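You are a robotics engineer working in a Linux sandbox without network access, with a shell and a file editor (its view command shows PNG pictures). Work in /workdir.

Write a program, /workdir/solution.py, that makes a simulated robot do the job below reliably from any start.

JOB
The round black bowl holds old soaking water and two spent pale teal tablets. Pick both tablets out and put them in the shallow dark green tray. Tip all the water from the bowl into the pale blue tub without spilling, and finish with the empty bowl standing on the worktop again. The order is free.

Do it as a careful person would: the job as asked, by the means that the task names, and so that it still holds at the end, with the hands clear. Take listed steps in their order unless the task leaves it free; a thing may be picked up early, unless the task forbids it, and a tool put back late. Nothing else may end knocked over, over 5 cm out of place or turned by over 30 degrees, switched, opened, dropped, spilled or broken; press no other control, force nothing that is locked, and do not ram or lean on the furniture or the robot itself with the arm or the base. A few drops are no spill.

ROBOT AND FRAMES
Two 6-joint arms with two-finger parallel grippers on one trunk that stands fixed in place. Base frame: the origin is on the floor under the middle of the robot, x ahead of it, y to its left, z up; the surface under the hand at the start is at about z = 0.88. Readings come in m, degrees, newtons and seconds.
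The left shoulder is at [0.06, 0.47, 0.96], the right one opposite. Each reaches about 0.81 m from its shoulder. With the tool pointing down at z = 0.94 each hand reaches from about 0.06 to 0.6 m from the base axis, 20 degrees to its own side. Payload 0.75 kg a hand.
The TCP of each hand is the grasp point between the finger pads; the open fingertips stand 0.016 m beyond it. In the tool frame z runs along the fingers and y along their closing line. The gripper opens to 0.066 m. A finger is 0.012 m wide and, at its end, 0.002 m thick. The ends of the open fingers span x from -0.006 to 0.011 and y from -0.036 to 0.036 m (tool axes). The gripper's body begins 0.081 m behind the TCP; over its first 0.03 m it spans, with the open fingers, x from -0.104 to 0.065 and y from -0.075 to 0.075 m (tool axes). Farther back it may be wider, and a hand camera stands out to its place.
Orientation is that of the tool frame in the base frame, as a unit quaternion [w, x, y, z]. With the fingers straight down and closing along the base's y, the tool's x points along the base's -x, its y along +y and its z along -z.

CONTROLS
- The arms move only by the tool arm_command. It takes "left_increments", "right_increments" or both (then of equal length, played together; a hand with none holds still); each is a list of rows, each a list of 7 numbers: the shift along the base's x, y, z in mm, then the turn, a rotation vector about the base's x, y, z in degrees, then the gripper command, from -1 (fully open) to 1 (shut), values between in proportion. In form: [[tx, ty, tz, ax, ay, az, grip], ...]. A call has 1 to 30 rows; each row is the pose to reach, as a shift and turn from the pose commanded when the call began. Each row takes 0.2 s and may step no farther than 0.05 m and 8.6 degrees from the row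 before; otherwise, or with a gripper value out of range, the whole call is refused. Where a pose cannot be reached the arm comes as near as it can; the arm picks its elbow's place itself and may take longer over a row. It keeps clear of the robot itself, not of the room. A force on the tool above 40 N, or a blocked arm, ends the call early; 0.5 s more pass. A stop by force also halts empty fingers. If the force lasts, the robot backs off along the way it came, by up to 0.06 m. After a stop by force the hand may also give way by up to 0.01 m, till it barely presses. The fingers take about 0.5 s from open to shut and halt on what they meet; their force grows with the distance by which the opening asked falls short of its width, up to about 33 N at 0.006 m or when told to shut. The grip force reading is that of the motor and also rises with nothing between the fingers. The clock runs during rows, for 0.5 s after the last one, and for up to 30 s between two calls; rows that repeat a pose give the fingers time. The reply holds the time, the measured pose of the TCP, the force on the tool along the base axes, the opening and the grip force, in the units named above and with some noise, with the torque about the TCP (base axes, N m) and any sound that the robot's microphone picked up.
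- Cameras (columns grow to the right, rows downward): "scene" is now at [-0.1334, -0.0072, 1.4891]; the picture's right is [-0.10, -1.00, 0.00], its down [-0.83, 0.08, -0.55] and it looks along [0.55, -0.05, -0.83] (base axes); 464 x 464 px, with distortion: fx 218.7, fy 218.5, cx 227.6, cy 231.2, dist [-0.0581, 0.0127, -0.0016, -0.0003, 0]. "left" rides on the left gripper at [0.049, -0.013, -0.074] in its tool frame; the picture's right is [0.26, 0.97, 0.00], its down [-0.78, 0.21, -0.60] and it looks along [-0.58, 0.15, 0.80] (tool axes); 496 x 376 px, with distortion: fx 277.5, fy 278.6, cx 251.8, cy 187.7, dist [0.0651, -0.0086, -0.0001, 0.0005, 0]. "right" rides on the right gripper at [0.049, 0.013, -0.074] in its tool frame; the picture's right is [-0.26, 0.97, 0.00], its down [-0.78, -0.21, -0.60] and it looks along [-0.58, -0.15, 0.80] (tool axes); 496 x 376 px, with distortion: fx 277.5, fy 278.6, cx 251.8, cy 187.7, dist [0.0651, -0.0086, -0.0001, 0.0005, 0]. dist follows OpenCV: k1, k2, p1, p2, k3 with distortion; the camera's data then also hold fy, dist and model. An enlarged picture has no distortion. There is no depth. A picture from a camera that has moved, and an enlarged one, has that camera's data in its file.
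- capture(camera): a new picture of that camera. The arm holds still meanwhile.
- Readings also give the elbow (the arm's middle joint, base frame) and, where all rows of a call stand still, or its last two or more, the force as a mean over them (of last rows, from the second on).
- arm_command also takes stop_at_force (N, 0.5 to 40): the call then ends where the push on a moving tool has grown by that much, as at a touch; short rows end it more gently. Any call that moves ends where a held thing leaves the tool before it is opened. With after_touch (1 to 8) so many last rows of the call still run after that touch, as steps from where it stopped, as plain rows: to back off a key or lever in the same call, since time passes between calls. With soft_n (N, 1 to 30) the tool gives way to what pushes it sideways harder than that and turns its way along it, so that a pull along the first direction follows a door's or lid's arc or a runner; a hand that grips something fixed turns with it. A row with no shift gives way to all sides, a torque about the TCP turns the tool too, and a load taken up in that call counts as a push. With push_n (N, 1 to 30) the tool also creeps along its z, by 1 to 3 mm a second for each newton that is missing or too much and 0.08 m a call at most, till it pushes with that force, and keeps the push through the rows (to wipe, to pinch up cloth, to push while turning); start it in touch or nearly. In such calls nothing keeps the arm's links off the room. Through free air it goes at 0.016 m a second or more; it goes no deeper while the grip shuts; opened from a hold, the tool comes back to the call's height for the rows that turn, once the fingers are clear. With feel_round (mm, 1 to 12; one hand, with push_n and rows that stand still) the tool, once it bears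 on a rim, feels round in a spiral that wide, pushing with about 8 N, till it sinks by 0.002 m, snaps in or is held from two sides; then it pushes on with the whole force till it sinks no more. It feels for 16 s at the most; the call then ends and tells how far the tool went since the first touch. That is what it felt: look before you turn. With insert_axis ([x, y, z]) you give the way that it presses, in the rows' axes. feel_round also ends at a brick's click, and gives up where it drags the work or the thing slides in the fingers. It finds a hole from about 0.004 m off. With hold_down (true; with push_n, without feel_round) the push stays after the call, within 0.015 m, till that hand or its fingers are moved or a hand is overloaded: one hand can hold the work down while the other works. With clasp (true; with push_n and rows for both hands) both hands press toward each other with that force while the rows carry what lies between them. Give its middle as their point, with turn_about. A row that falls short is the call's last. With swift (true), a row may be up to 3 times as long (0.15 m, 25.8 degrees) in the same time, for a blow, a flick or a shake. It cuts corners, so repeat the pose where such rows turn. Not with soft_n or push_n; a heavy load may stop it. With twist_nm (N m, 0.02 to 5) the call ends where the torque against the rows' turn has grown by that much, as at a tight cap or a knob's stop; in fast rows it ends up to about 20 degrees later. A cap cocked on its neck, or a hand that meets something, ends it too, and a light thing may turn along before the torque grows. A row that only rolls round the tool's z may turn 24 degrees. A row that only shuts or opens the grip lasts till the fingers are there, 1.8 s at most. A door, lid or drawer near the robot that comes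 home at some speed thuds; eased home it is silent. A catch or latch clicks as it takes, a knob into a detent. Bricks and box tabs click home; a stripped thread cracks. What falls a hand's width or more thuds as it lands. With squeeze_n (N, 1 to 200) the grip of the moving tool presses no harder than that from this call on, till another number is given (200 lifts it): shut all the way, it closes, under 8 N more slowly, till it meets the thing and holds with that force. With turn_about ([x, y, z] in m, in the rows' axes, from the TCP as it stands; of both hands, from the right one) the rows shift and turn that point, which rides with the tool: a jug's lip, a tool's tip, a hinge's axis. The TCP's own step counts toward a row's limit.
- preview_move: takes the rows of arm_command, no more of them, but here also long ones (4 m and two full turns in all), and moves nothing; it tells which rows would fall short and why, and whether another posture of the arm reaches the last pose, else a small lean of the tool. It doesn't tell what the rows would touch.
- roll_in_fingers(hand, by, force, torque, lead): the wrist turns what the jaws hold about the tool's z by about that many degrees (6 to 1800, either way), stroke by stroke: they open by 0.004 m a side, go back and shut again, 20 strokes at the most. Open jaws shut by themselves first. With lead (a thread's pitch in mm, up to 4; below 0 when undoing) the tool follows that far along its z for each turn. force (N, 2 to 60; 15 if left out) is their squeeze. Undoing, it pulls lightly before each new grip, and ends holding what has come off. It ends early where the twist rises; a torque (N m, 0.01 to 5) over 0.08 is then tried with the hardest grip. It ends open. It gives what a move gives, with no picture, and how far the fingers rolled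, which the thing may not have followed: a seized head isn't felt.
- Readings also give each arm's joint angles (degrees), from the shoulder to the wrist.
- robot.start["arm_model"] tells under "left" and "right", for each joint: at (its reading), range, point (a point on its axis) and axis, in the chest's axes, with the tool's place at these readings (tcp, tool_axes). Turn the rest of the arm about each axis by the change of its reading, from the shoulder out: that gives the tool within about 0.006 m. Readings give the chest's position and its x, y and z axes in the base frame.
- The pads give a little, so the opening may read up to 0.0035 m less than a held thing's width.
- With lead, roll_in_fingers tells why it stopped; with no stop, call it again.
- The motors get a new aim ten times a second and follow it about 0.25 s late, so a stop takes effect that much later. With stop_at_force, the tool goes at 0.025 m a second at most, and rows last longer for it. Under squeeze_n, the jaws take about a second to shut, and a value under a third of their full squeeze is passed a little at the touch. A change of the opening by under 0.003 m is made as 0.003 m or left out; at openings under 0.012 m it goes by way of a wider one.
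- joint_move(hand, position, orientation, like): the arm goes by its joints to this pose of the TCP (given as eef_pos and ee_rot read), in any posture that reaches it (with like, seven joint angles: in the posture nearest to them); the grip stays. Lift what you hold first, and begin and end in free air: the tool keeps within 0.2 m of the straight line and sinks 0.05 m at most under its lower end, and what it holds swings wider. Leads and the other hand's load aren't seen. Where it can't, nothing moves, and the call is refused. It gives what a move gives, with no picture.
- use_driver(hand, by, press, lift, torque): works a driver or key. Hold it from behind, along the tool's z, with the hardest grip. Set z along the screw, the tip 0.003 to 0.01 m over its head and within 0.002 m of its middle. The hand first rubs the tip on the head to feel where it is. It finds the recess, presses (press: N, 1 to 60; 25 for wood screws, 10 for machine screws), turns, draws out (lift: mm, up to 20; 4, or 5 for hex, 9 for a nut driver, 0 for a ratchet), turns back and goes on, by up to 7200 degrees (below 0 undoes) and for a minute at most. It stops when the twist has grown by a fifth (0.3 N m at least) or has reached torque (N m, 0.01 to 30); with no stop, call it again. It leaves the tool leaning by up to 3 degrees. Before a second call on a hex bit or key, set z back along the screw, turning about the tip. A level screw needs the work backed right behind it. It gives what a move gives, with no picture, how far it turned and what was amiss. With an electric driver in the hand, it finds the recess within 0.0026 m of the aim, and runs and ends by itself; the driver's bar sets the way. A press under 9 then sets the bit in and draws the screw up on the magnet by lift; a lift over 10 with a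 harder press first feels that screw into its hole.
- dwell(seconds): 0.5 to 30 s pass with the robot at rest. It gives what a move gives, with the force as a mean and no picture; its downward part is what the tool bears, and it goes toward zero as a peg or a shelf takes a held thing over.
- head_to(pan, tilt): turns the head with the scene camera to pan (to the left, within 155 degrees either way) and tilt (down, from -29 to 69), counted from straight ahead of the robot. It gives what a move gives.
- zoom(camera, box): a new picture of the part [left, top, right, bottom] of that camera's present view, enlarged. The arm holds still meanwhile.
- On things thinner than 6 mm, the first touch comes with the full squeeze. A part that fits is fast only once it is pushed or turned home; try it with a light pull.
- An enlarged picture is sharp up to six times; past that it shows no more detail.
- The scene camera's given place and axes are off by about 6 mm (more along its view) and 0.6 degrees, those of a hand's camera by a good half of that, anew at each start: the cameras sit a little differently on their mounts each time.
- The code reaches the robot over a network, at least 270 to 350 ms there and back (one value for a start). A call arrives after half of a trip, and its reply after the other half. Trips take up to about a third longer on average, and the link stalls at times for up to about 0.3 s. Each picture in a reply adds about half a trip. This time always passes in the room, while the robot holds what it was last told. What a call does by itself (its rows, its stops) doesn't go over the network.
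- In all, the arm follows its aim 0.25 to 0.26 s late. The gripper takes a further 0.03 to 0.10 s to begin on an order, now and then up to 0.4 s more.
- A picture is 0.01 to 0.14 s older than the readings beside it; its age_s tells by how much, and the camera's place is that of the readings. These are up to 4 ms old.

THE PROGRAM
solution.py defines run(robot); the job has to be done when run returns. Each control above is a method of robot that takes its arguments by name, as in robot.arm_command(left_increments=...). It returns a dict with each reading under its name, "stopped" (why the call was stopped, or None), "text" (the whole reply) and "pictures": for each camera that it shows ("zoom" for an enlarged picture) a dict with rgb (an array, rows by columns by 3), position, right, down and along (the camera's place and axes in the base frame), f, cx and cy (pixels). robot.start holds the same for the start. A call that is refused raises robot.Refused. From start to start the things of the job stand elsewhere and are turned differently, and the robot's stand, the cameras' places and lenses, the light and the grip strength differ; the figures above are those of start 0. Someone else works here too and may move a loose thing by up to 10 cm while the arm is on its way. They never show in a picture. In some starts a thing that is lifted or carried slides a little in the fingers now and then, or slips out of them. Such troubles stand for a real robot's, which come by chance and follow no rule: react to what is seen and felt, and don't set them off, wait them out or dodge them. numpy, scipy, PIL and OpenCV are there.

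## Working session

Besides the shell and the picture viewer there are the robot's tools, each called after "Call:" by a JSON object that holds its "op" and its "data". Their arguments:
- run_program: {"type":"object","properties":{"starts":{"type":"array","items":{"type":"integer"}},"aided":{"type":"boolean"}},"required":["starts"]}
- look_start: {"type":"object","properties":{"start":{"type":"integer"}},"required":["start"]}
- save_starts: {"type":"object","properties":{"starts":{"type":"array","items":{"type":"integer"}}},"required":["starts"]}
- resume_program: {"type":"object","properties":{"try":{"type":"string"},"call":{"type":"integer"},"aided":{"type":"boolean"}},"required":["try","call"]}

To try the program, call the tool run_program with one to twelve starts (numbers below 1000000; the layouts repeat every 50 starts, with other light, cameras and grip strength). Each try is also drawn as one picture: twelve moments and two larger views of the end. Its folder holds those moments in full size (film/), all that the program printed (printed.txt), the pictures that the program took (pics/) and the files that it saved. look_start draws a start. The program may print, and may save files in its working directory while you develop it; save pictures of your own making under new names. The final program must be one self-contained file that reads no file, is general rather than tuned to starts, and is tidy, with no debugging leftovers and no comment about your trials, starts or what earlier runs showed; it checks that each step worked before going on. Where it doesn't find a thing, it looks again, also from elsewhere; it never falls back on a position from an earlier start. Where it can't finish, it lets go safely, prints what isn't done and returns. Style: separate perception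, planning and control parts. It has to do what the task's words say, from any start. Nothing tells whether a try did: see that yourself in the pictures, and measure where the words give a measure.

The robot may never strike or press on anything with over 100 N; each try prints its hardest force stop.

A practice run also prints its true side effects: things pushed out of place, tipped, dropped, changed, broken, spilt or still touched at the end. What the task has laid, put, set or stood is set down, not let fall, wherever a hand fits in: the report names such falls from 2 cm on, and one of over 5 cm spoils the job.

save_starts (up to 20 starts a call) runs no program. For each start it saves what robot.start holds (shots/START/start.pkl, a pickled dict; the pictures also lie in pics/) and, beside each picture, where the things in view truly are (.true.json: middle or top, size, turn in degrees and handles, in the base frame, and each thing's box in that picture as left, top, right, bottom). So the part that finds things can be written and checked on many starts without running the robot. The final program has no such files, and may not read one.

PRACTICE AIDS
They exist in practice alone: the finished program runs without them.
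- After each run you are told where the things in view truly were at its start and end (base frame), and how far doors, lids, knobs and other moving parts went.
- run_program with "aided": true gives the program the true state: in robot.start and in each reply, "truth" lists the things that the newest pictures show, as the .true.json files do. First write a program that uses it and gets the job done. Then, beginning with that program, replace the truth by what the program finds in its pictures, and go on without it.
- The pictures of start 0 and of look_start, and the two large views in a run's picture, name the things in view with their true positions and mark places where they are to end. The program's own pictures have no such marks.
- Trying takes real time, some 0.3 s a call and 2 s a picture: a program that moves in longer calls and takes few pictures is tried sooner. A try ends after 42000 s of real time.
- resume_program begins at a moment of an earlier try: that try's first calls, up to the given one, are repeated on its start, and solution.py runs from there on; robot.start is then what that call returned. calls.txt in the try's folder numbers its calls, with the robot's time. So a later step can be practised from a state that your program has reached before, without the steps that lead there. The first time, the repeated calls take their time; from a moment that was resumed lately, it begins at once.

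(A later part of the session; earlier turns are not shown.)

View /workdir/dev/v.png

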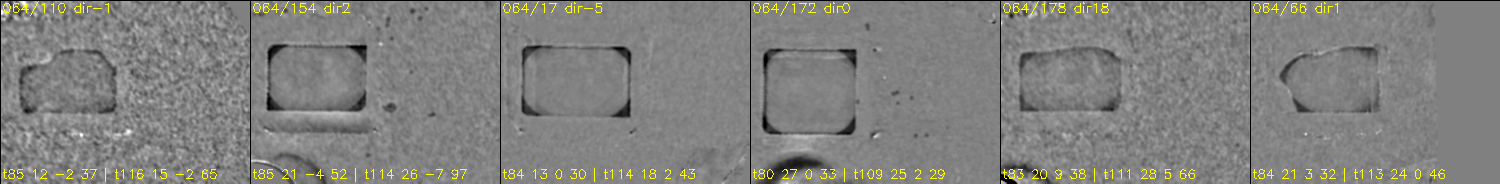

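```bash
cd /workdir/dev; cat mk.sh; ./mk.sh; wc /workdir/solution.py; awk 'length>120{print FILENAME": "FNR": "length}' /workdir/solution.py; python -m pyflakes /workdir/solution.py 2>&1 | head; mkdir -p bak65; cp p0_head.py p1_perception.py p2_planning.py p3_control.py bak65/; cp /workdir/solution.py bak65/solution.py
```

```text
#!/bin/bash
cd /workdir/dev; cat p0_head.py p1_perception.py p2_planning.py p3_control.py "$@" > ../solution.py
 1660  9235 82190 /workdir/solution.py
python3.13: No module named pyflakes
```

```bash
cd /workdir/dev; cat p0_head.py; cat p1_perception.py
```

```text
"""Move two tablets from a bowl of water to a tray, empty the bowl into a tub, and stand it back.

Perception: the scene camera maps the worktop. A hand camera matches the worktop's speckle against
that map, which tells where the hand truly is; things are found by fitting their outlines.
Planning: grasps and the pour are chosen among candidates by reach and clearance.
Control: moves are closed on the readings, and every step is checked before the next one.
"""
import contextlib
import copy
import functools
import itertools
from dataclasses import dataclass

import cv2
import numpy as np
from scipy import ndimage
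from scipy.optimize import least_squares
from scipy.spatial.transform import Rotation

# Sizes are in metres and angles in degrees.
WORKTOP = 0.88
FLOOR = 0.005                       # thickness of a vessel's floor
BOWL_RADIUS, BOWL_FOOT_RADIUS, BOWL_HEIGHT, WALL = 0.0515, 0.0425, 0.061, 0.002
TABLET_RADIUS, TABLET_HEIGHT = 0.012, 0.007
BOX_SIZES = {"tray": (0.11, 0.12, 0.03), "tub": (0.14, 0.11, 0.035)}
FULL_GAP = 0.066
TIP = np.array([0.0036, 0.0, 0.016])   # middle of the fingertips in the tool frame
AHEAD, LEFT, UP = np.eye(3)
HANDS, VESSELS = ("left", "right"), ("bowl", "tray", "tub")


class Trouble(Exception):
    """A step did not work."""


def unit(v):
    return v / np.maximum(np.linalg.norm(v, axis=-1, keepdims=True), 1e-9)


def heading(angle):
    angle = np.radians(angle)
    return np.stack([np.cos(angle), np.sin(angle), np.zeros_like(angle)], -1)


def bearing(v):
    return np.degrees(np.arctan2(v[..., 1], v[..., 0]))


def wrap(angle):
    return (angle + 180) % 360 - 180


def turn(axis, angle):
    """Rotation matrices about an axis; axis and angle may be arrays."""
    vectors = np.radians(angle)[..., None] * np.asarray(axis, float)
    return Rotation.from_rotvec(vectors.reshape(-1, 3)).as_matrix().reshape(*vectors.shape, 3)


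def turn_between(start, end):
    """Rotation vector, in degrees, that takes one orientation to another."""
    return Rotation.from_matrix(end @ start.T).as_rotvec(degrees=True)


def combinations(*choices):
    """One flat array per list of choices, which together run through all combinations."""
    return [values.ravel() for values in np.meshgrid(*choices, indexing="ij")]


@dataclass
class Pose:
    """A position with axes, or a whole array of them."""
    position: np.ndarray
    axes: np.ndarray

    def __matmul__(self, other):
        return Pose(self.position + (self.axes @ other.position[..., None])[..., 0], self.axes @ other.axes)

    def __getitem__(self, index):
        return Pose(self.position[index], self.axes[index])

    def apply(self, points):
        origin = self.position if self.position.ndim == 1 else self.position[..., None, :]
        return points @ np.swapaxes(self.axes, -1, -2) + origin

    def inverse(self):
        back = np.swapaxes(self.axes, -1, -2)
        return Pose(-(back @ self.position[..., None])[..., 0], back)

    def moved(self, shift=(0, 0, 0), rotation=(0, 0, 0)):
        return Pose(self.position + shift, turn(rotation, 1) @ self.axes)

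    def backed(self, distance):
        return Pose(self.position - distance * self.axes[..., 2], self.axes)


def tip_pose(tip, axes):
    """Tool pose that has the fingertips at a point."""
    return Pose(tip - axes @ TIP, axes)


def read_pose(reply, hand):
    w, x, y, z = reply[hand + "_ee_rot"]
    return Pose(np.array(reply[hand + "_eef_pos"]), Rotation.from_quat([x, y, z, w]).as_matrix())


def finger_points(gap, side, lengths):
    """Corners of one wedge-shaped finger's cross-sections at these distances from its tip."""
    return np.array([[x, side * (gap / 2 + depth), TIP[2] - s] for s in lengths
                     for x in (TIP[0] - 0.005 - 0.334 * s, TIP[0] + 0.005 + 0.211 * s)
                     for depth in (0.086 * s, 0.0017 + 0.402 * s)])


# ---------------------------------------------------------------------------------- perception

class Grid:
    """A raster over the work area: rows run along x and columns along y."""

    def __init__(self, step, low=(0.16, -0.5), high=(0.8, 0.5)):
        self.step, self.low = step, np.array(low)
        self.xy = np.stack(np.meshgrid(*[np.arange(a, b, step) for a, b in zip(low, high)], indexing="ij"), -1)

    def at(self, z):
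        return np.dstack([self.xy, np.full(self.xy.shape[:2], z)])

    def cells(self, points):
        return np.rint((points[..., :2] - self.low) / self.step).astype(np.int32)

    def lookup(self, image, points):
        cells = self.cells(points)
        return image[np.clip(cells[..., 0], 0, image.shape[0] - 1), np.clip(cells[..., 1], 0, image.shape[1] - 1)]


FINE, COARSE = Grid(0.001), Grid(0.004)
MIDDLE = (np.abs(COARSE.xy - [0.42, 0]) < [0.12, 0.35]).all(-1)     # mostly bare worktop
NEAR = (COARSE.xy[..., 0] < 0.66) & (np.abs(COARSE.xy[..., 1]) < 0.42)
WITHIN_REACH = (COARSE.xy[..., 0] < 0.73) & (np.abs(COARSE.xy[..., 1]) < 0.42)


def above(value, low, high):
    return np.clip((value - low) / (high - low), 0, 1)


class View:
    """A picture together with the camera that took it."""

    def __init__(self, picture):
        self.rgb = picture["rgb"].astype(np.float32)
        u, _, vt = np.linalg.svd(np.array([picture["right"], picture["down"], picture["along"]]).T)
        self.pose = Pose(np.array(picture["position"], float), u @ vt)
        self.lens = np.array([[picture["f"], 0, picture["cx"]],
                              [0, picture.get("fy", picture["f"]), picture["cy"]], [0, 0, 1.0]])
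        self.dist = np.array(picture.get("dist", np.zeros(5)), float)
        self.open = np.ones(self.rgb.shape[:2], bool)

    def seen_from(self, pose):
        view = copy.copy(self)
        view.pose = pose
        return view

    def blinded(self, bodies):
        """The view with what lies behind some convex bodies left out of account."""
        view = copy.copy(self)
        covered = np.any([silhouette(self, body) for body in bodies], 0)
        view.open = self.open & ~ndimage.binary_dilation(covered, iterations=4)
        return view

    def project(self, points):
        local = (points - self.pose.position) @ self.pose.axes
        flat = local[..., :2] / np.maximum(local[..., 2:], 0.05 * np.linalg.norm(local, axis=-1, keepdims=True))
        beyond = np.maximum(np.linalg.norm(flat, axis=-1, keepdims=True) / 1.7, 1)     # where the lens model ends
        x, y = np.moveaxis(flat / beyond, -1, 0)
        r2 = x * x + y * y
        k1, k2, p1, p2, k3 = self.dist
        gain = 1 + r2 * (k1 + r2 * (k2 + r2 * k3))
        bent = np.stack([x * gain + 2 * p1 * x * y + p2 * (r2 + 2 * x * x),
                         y * gain + 2 * p2 * x * y + p1 * (r2 + 2 * y * y)], -1)
        return bent * beyond * self.lens[[0, 1], [0, 1]] + self.lens[:2, 2]

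    def magnification(self, point):
        """Pixels to the metre at a point."""
        return self.lens[0, 0] / np.linalg.norm(point - self.pose.position)

    def rays(self, pixels):
        flat = cv2.undistortPoints(np.asarray(pixels, float).reshape(-1, 1, 2), self.lens, self.dist)[:, 0]
        return np.c_[flat, np.ones(len(flat))] @ self.pose.axes.T

    def on_level(self, pixels, z):
        rays = self.rays(pixels)
        return self.pose.position + rays * ((z - self.pose.position[2]) / rays[:, 2:])

    def from_above(self, image, points):
        """Resamples an image of this view on a raster of points; what is out of view is 0."""
        pixels = self.project(points).astype(np.float32)
        return cv2.remap(image, pixels[..., 0], pixels[..., 1], cv2.INTER_LINEAR)

    def balance(self, bare):
        """Derives colour measures that are relative to the bare worktop, given as a mask on COARSE."""
        samples = self.from_above(self.rgb, COARSE.at(WORKTOP))[bare]
        samples = samples[samples.min(1) > 0]
        if len(samples) < 50:
            samples = self.rgb.reshape(-1, 3)
        level = samples.mean(1)
        grey = np.median(samples[level >= 0.5 * np.percentile(level, 90)], 0)
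        smooth = cv2.GaussianBlur(self.rgb, (0, 0), 1.2)
        red, green, blue = np.moveaxis(np.log((smooth + 2) / (grey + 2)), -1, 0)
        self.light, self.greenness, self.blueness = (red + green + blue) / 3, green - red, blue - green
        self.glare = smooth.max(2) > 248
        self.brightness = (self.rgb / grey).mean(2)
        self.darkness = -3 * self.brightness
        return self

    def likeness(self, name):
        """How well each pixel's colour suits a vessel or the worktop, from 0 to 1."""
        light, green, blue = self.light, self.greenness, self.blueness
        if name == "bowl":
            return above(-light, 0.4, 0.7) * above(blue - green, -0.17, -0.09)
        if name == "tray":
            return above(green - blue, 0.08, 0.17) * above(green, 0.05, 0.11) * above(-light, -0.15, 0.05)
        if name == "tub":
            pale_blue = above(green + blue, 0.06, 0.14) * above(blue, -0.02, 0.03)
            return np.maximum(pale_blue, self.glare) * above(light, -0.3, -0.05)
        tint = np.maximum(np.abs(green), np.maximum(np.abs(blue), np.abs(green + blue)))
        return ((tint < 0.08) & (light > -0.55) & (light < 0.45) & ~self.glare).astype(np.float32)


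def ring(radius, z, count=48):
    angles = np.linspace(0, 2 * np.pi, count, endpoint=False)
    return np.c_[radius * np.cos(angles), radius * np.sin(angles), np.full(count, z)]


def rounded_box(length, width, z, corner=0.012):
    points = ring(corner, z, 24) @ turn(UP, 7.5).T
    points[:, :2] += np.sign(points[:, :2]) * [length / 2 - corner, width / 2 - corner]
    return points


SHAPES = {"bowl": np.r_[ring(BOWL_FOOT_RADIUS, 0), ring(BOWL_RADIUS, BOWL_HEIGHT)],
          "tablet": np.r_[ring(TABLET_RADIUS, TABLET_HEIGHT - 0.001, 24), ring(TABLET_RADIUS, TABLET_HEIGHT, 24)],
          **{name: np.r_[rounded_box(a - 0.005, b - 0.005, 0.005), rounded_box(a - 0.002, b - 0.002, h)]
             for name, (a, b, h) in BOX_SIZES.items()}}


@dataclass(eq=False)
class Thing:
    name: str
    foot: np.ndarray        # the middle of its underside
    yaw: float = 0.0
    support: float = 0.0    # the share of its outline that the picture bore out

    @property
    def pose(self):
        return Pose(self.foot, turn(UP, self.yaw))

    @property
    def points(self):
        return self.pose.apply(SHAPES[self.name])

    @property
    def height(self):
        return SHAPES[self.name][:, 2].max()

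    @property
    def middle(self):
        return self.foot + 0.5 * self.height * UP

    def distance(self, point):
        return np.linalg.norm(point[..., :2] - self.foot[:2], axis=-1)

    def outside_by(self, points):
        """Level distance of points from the rim: negative within it."""
        if self.name not in BOX_SIZES:
            return self.distance(points) - SHAPES[self.name][:, 0].max()
        beyond = np.abs(self.pose.inverse().apply(points)[..., :2]) - np.array(BOX_SIZES[self.name][:2]) / 2 + 0.012
        return np.linalg.norm(np.maximum(beyond, 0), axis=-1) + np.minimum(beyond.max(-1), 0) - 0.012


def outline_weights(pixels, spacing):
    """Evenly spaced samples of a convex outline, as blends of its corners, and their outward normals."""
    hull = cv2.convexHull(pixels.astype(np.float32), returnPoints=False)[:, 0]
    edges = pixels[np.roll(hull, -1)] - pixels[hull]
    lengths = np.maximum(np.linalg.norm(edges, axis=1), 1e-6)
    starts = np.cumsum(lengths) - lengths
    along = np.arange(0, lengths.sum(), max(spacing, lengths.sum() / 300))
    edge = np.searchsorted(starts, along, side="right") - 1
    share = (along - starts[edge]) / lengths[edge]
    weights = np.zeros((len(along), len(pixels)))
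    weights[np.arange(len(along)), hull[edge]] = 1 - share
    weights[np.arange(len(along)), np.roll(hull, -1)[edge]] += share
    normals = unit(edges[edge] @ np.array([[0.0, -1.0], [1.0, 0.0]]))
    outward = np.sign(((weights @ pixels - pixels.mean(0)) * normals).sum(1, keepdims=True))
    return weights, normals * outward


def fit_outlines(view, image, bodies, start, reaches, prior):
    """Fits convex bodies to the places where an image falls off from their inside to their outside.

    bodies(values) gives a list of point sets; prior is how far each value may be expected to stray.
    Returns the values and the share of the outline in sight that lies on such an edge.
    """
    values, support, image = np.array(start, float), 0.0, np.where(view.open, image, np.nan)
    for reach in reaches:
        samples = [outline_weights(view.project(body), 2.0) for body in bodies(values)]
        normals = np.vstack([normal for _, normal in samples])

        def outline(v):
            return view.project(np.vstack([w @ body for (w, _), body in zip(samples, bodies(v))]))

        steps = np.arange(-reach - 3, reach + 3.1, 0.5)
        lines = outline(values)[:, None] + normals[:, None] * steps[:, None]
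        profile = ndimage.map_coordinates(image, [lines[..., 1], lines[..., 0]], order=1, cval=np.nan)
        fall = np.nan_to_num(-ndimage.gaussian_filter1d(profile, 2.0, axis=1, order=1))[:, 5:-5]
        rows, peak = np.arange(len(fall)), fall[:, 1:-1].argmax(1) + 1
        before, best, after = fall[rows, peak - 1], fall[rows, peak], fall[rows, peak + 1]
        found = (best > 0.0375) & (best >= np.maximum(before, after))
        if found.sum() < 8:
            return values, 0.0
        offset = steps[peak + 5] + 0.25 * (before - after) / np.minimum(before - 2 * best + after, -1e-9)
        edges = outline(values) + normals * np.where(found, offset, 0)[:, None]

        def misfit(v):
            return np.r_[((outline(v) - edges) * normals).sum(1)[found], (v - start) / prior]

        values = least_squares(misfit, values, loss="cauchy", f_scale=max(0.7, reach / 6), x_scale=prior).x
        in_sight = max(np.isfinite(profile).all(1).sum(), found.sum(), 0.6 * len(found))
        support = (np.abs(misfit(values)[:found.sum()]) < 0.7 * reach).sum() / in_sight
    return values, support


def fit_thing(view, image, guess, slack):
    """Refines where a thing stands that is light in an image, given a guess that is good to about slack.

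    The size is left a little free for vessels: colour edges are blurred, and the range is not exact.
    """
    def bodies(values):
        x, y, yaw, size = values
        return [Thing(guess.name, np.array([x, y, guess.foot[2]]), yaw).pose.apply(SHAPES[guess.name] * size)]

    reaches = np.clip(view.magnification(guess.foot) * np.array([slack, slack / 2, 0.0025]), 3, 30)
    prior = np.array([0.02, 0.02, *{"tablet": (0.01, 1e-5), "bowl": (0.01, 0.003)}.get(guess.name, (20.0, 0.01))])
    (x, y, yaw, size), support = fit_outlines(view, image, bodies, [*guess.foot[:2], guess.yaw, 1.0], reaches, prior)
    return Thing(guess.name, np.array([x, y, guess.foot[2]]), yaw, support * (abs(size - 1) < 0.1))


def silhouette(view, points):
    mask = np.zeros(view.rgb.shape[:2], np.uint8)
    cv2.fillConvexPoly(mask, cv2.convexHull(np.rint(view.project(points)).astype(np.int32)), 1)
    return mask > 0


def disc(radius, step):
    size = 2 * int(radius / step) + 1
    return cv2.getStructuringElement(cv2.MORPH_ELLIPSE, (size, size)).astype(np.float32)


def blobs(view, image, grid, z, radius, allowed, count):
    """The places, best first, where a round patch at height z stands out in an image."""
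    top = view.from_above(image * view.open, grid.at(z))
    inner, middle, outer = [disc(radius * scale, grid.step) for scale in (0.9, 1.35, 1.8)]
    sums = [cv2.filter2D(top, -1, kernel, borderType=cv2.BORDER_CONSTANT) for kernel in (inner, middle, outer)]
    score = (sums[0] / inner.sum() - 0.8 * (sums[2] - sums[1]) / (outer.sum() - middle.sum())) * allowed
    places = []
    while len(places) < count and score.max() > 0.25:
        places.append(grid.xy[np.unravel_index(score.argmax(), score.shape)])
        score[np.linalg.norm(grid.xy - places[-1], axis=-1) < 1.5 * radius] = 0
    return places


def find_vessel(view, name, near=None):
    """The bowl, tray or tub in a view, optionally not far from where it was; None if it doesn't show."""
    likeness = view.likeness(name)
    edges = view.darkness if name == "bowl" else likeness
    allowed = WITHIN_REACH if near is None else near.distance(COARSE.xy) < 0.15

    def filling(thing):
        mask = silhouette(view, thing.points) & view.open
        return likeness[mask].mean() if mask.any() else 0.0

    found = [] if near is None else [fit_thing(view, edges, near, 0.008)]
    level = WORKTOP if near is None else near.foot[2]
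    middle = level + SHAPES[name][:, 2].max() * 0.55
    shifts = np.stack(combinations(*[np.arange(-0.024, 0.025, 0.008)] * 2, [0]), -1)
    yaws = [0] if name == "bowl" else range(0, 180, 10)
    for place in blobs(view, likeness, COARSE, middle, 0.05 if name == "bowl" else 0.06, allowed, 3):
        guess = max((Thing(name, np.array([*place, level]), yaw) for yaw in yaws), key=filling)
        guess = max((Thing(name, guess.foot + shift, guess.yaw) for shift in shifts), key=filling)
        if filling(guess) > 0.4:
            guess = fit_thing(view, edges, guess, 0.015)
            for yaw in (0,) if name == "bowl" else (0, 90):
                found.append(fit_thing(view, edges, Thing(name, guess.foot, guess.yaw + yaw), 0.008))
    found = [thing for thing in found if thing.support > 0.45 and filling(thing) > 0.5]
    return max(found, key=lambda thing: thing.support * filling(thing), default=None)


def floor_in_sight(view, bowl, inset):
    """The mask of where the bowl's floor shows past its rim."""
    floor, opening = ring(BOWL_FOOT_RADIUS - inset, FLOOR), ring(BOWL_RADIUS - inset, BOWL_HEIGHT)
    return silhouette(view, bowl.pose.apply(floor)) & silhouette(view, bowl.pose.apply(opening))


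def has_left(view, vessel):
    """Whether bare worktop shows where a vessel is thought to stand."""
    inside = silhouette(view, vessel.middle + 0.9 * (vessel.points - vessel.middle))
    bare = (view.likeness("worktop") > view.likeness(vessel.name)) & inside & view.open
    if vessel.name == "bowl":
        bare &= ~floor_in_sight(view, vessel, -0.008)      # water is as grey as the worktop
    glint = max(int(0.003 * view.magnification(vessel.middle)), 1)     # thin glints are as grey, too
    return ndimage.binary_opening(bare, iterations=glint).sum() > 0.015 * inside.sum()


def find_tablets(view, region, z):
    """The tablets that lie at height z in a region, a mask on COARSE.

    They show as discs that are greener than their ground or, in a vessel, lighter.
    """
    ground = region & (view.from_above(view.open.astype(np.float32), COARSE.at(z)) > 0.99)
    if not ground.any():
        return []
    level = np.exp(view.light)
    mint = view.greenness * level / (level + 0.25)
    usual_level, usual_mint = [np.median(view.from_above(image, COARSE.at(z))[ground]) for image in (level, mint)]
    image = above(mint - usual_mint, 0.02, 0.1)
    if z > WORKTOP:
        image = np.maximum(image, above(level - usual_level, 0.1, 0.6))
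    else:
        image = image * above(view.light, -0.45, -0.15) * above(np.abs(view.blueness - 0.06), 0.1, 0.07)
    grid = Grid(0.0015, COARSE.xy[ground].min(0) - 0.025, COARSE.xy[ground].max(0) + 0.025)
    tablets = []
    for place in blobs(view, image, grid, z + TABLET_HEIGHT, TABLET_RADIUS, COARSE.lookup(region, grid.xy), 4):
        tablet = fit_thing(view, image, Thing("tablet", np.array([*place, z])), 0.005)
        if tablet.support > 0.45 and all(tablet.distance(other.foot) > TABLET_RADIUS for other in tablets):
            tablets.append(tablet)
    return tablets[:2]


def holds_water(view, bowl):
    """Whether the bowl's floor has the light grey of water and not its own black."""
    shows = floor_in_sight(view, bowl, 0.008)
    return shows.any() and np.percentile(view.brightness[shows], 30) > 0.33


def speckle(view):
    """The worktop's grain as seen from above on FINE, and the mask of where it shows."""
    points = FINE.at(WORKTOP)
    level = np.log(view.from_above(view.brightness, points) + 0.04)
    grain = cv2.GaussianBlur(level, (0, 0), 1.0) - cv2.GaussianBlur(level, (0, 0), 3.5)
    plain = (view.from_above(view.likeness("worktop"), points) > 0.5) & (np.abs(grain) < 0.14)
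    plain = cv2.erode(cv2.medianBlur(plain.astype(np.uint8), 3), np.ones((7, 7), np.uint8)) > 0
    return np.clip(grain, -0.06, 0.06) * plain, plain


class WorktopMap:
    """What the scene camera tells of the worktop: its grain, and where it is bare."""

    def __init__(self, views):
        self.eye = views[0].pose.position
        self.grain = np.zeros(FINE.xy.shape[:2], np.float32)
        plain = np.zeros(self.grain.shape, bool)
        for view in views:
            grain, shows = speckle(view)
            self.grain[shows & ~plain] = grain[shows & ~plain]
            plain |= shows
        energy = cv2.cornerMinEigenVal(cv2.GaussianBlur(self.grain, (0, 0), 1.0), 15)
        speckled = plain & (energy > 0.3 * np.median(energy[plain & COARSE.lookup(MIDDLE, FINE.xy)]))
        patches, _ = ndimage.label(ndimage.binary_opening(FINE.lookup(speckled, COARSE.xy), np.ones((3, 3))))
        self.bare = patches == 1 + np.bincount(patches.ravel(), minlength=2)[1:].argmax()

    def covered(self, points):
        """The spots of the worktop that points hide from the scene camera."""
        sight = points - self.eye
        return self.eye + sight * (WORKTOP - self.eye[2]) / sight[..., 2:]

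    def free(self, things):
        """Where on COARSE nothing but some known things stands on the worktop."""
        hidden = np.zeros(self.bare.shape, np.uint8)
        for thing in things:
            cv2.fillConvexPoly(hidden, cv2.convexHull(COARSE.cells(self.covered(thing.points))[:, ::-1].copy()), 1)
        free = self.bare | ndimage.binary_dilation(hidden, iterations=3)
        return ~ndimage.binary_opening(np.pad(~free, 2, constant_values=True), np.ones((4, 4)))[2:-2, 2:-2]

    def clutter_heights(self, free):
        """The most that whatever stands beyond the free worktop can rise above it, on COARSE."""
        clutter = ~free & (COARSE.xy[..., 0] > np.percentile(COARSE.xy[free][:, 0], 15))
        heights, standing = np.zeros(free.shape), clutter.copy()
        for height in np.arange(0, 0.1, 0.005):
            standing &= COARSE.lookup(clutter, self.covered(COARSE.at(WORKTOP + height)))
            heights += 0.005 * standing
        return ndimage.maximum_filter(heights, 5)

    def matches(self, view, reach, half=14):
        """Pixels of a view and the points of the map whose grain they show."""
        grain, plain = speckle(view)
        cover = cv2.blur(plain.astype(np.float32), (2 * half + 1,) * 2, borderType=cv2.BORDER_CONSTANT)
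        cells = np.argwhere(cover[half:-half:10, half:-half:10] > 0.75) * 10 + half
        cells = cells[np.argsort(np.linalg.norm(FINE.xy[tuple(cells.T)] - view.pose.position[:2], axis=1))[:600]]
        padded, span = np.pad(self.grain, reach + half), 2 * (reach + half) + 1
        pairs = []
        for i, j in cells[::max(1, len(cells) // 200)]:
            patch = grain[i - half:i + half + 1, j - half:j + half + 1]
            score = cv2.matchTemplate(padded[i:i + span, j:j + span], patch, cv2.TM_CCORR_NORMED)
            a, b = np.unravel_index(score.argmax(), score.shape)
            if score[a, b] > 0.4 and 0 < min(a, b) and max(a, b) < 2 * reach:
                finer = [0.5 * (low - high) / min(low - 2 * peak + high, -1e-9)
                         for low, peak, high in (score[a - 1:a + 2, b], score[a, b - 1:b + 2])]
                pairs.append([*FINE.xy[i, j], *(FINE.xy[i, j] + (np.array([a, b]) + finer - reach) * FINE.step)])
        pairs = np.reshape(pairs, (-1, 2, 2))
        return pairs[:, 0], pairs[:, 1]

    def locate(self, view):
        """The view with its camera's true pose, or None if too little of the worktop shows."""
        for reach in (45, 10, 4):
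            seen, mapped = self.matches(view.balance(self.bare), reach)
            if len(seen) < 12:
                return None
            if reach > 10:
                _, agree = cv2.estimateAffine2D(seen * 1000, mapped * 1000, ransacReprojThreshold=2.5)
                seen, mapped = seen[agree[:, 0] > 0], mapped[agree[:, 0] > 0]
                if len(seen) < 8:
                    return None
            pixels = view.project(np.c_[seen, np.full(len(seen), WORKTOP)])

            def corrected(change):
                return view.seen_from(view.pose.moved(change[:3] / 1000, change[3:]))

            def misfit(change):
                miss = (corrected(change).on_level(pixels, WORKTOP)[:, :2] - mapped) * 1000
                return np.r_[miss.ravel(), change * [0.02, 0.02, 0.02, 0.05, 0.05, 0.05]]

            fit = least_squares(misfit, np.zeros(6), loss="cauchy", f_scale=1.0 if reach > 10 else 0.4)
            view = corrected(fit.x)
        close = np.linalg.norm(fit.fun[:-6].reshape(-1, 2), axis=1) < 0.8
        spread = np.sqrt(np.linalg.eigvalsh(np.cov(mapped[close].T))) if close.sum() >= 25 else [0.0]
        return view.balance(self.bare) if min(spread) > 0.015 else None


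def calibrate_mount(view, nominal, gap):
    """The hand camera's pose in the tool frame, from the outline of the fingers, and the support for it."""
    def fingers(change):
        correction = nominal @ nominal.moved(change[:3], change[3:]).inverse()
        return [correction.apply(finger_points(gap, side, (0, 0.035))) for side in (-1, 1)]

    prior = np.array([0.004, 0.004, 0.004, 0.1, 0.1, 0.1])
    change, support = fit_outlines(view.seen_from(nominal), view.darkness, fingers, np.zeros(6), (30, 14, 6, 3), prior)
    return nominal.moved(change[:3], change[3:]), support


def range_error(view, bowl):
    """The shift of a camera, in its own axes, that gives the bowl its known size."""
    def body(values):
        return [SHAPES["bowl"] * values[2] + [*values[:2], WORKTOP]]

    (x, y, scale), support = fit_outlines(view, view.darkness, body, [*bowl.foot[:2], 1.0], (8, 4, 3),
                                          np.array([0.02, 0.02, 0.1]))
    if support < 0.6 or abs(scale - 1) > 0.06:
        return np.zeros(3)
    return (view.pose.position - [x, y, WORKTOP]) @ view.pose.axes * (1 / scale - 1)
```

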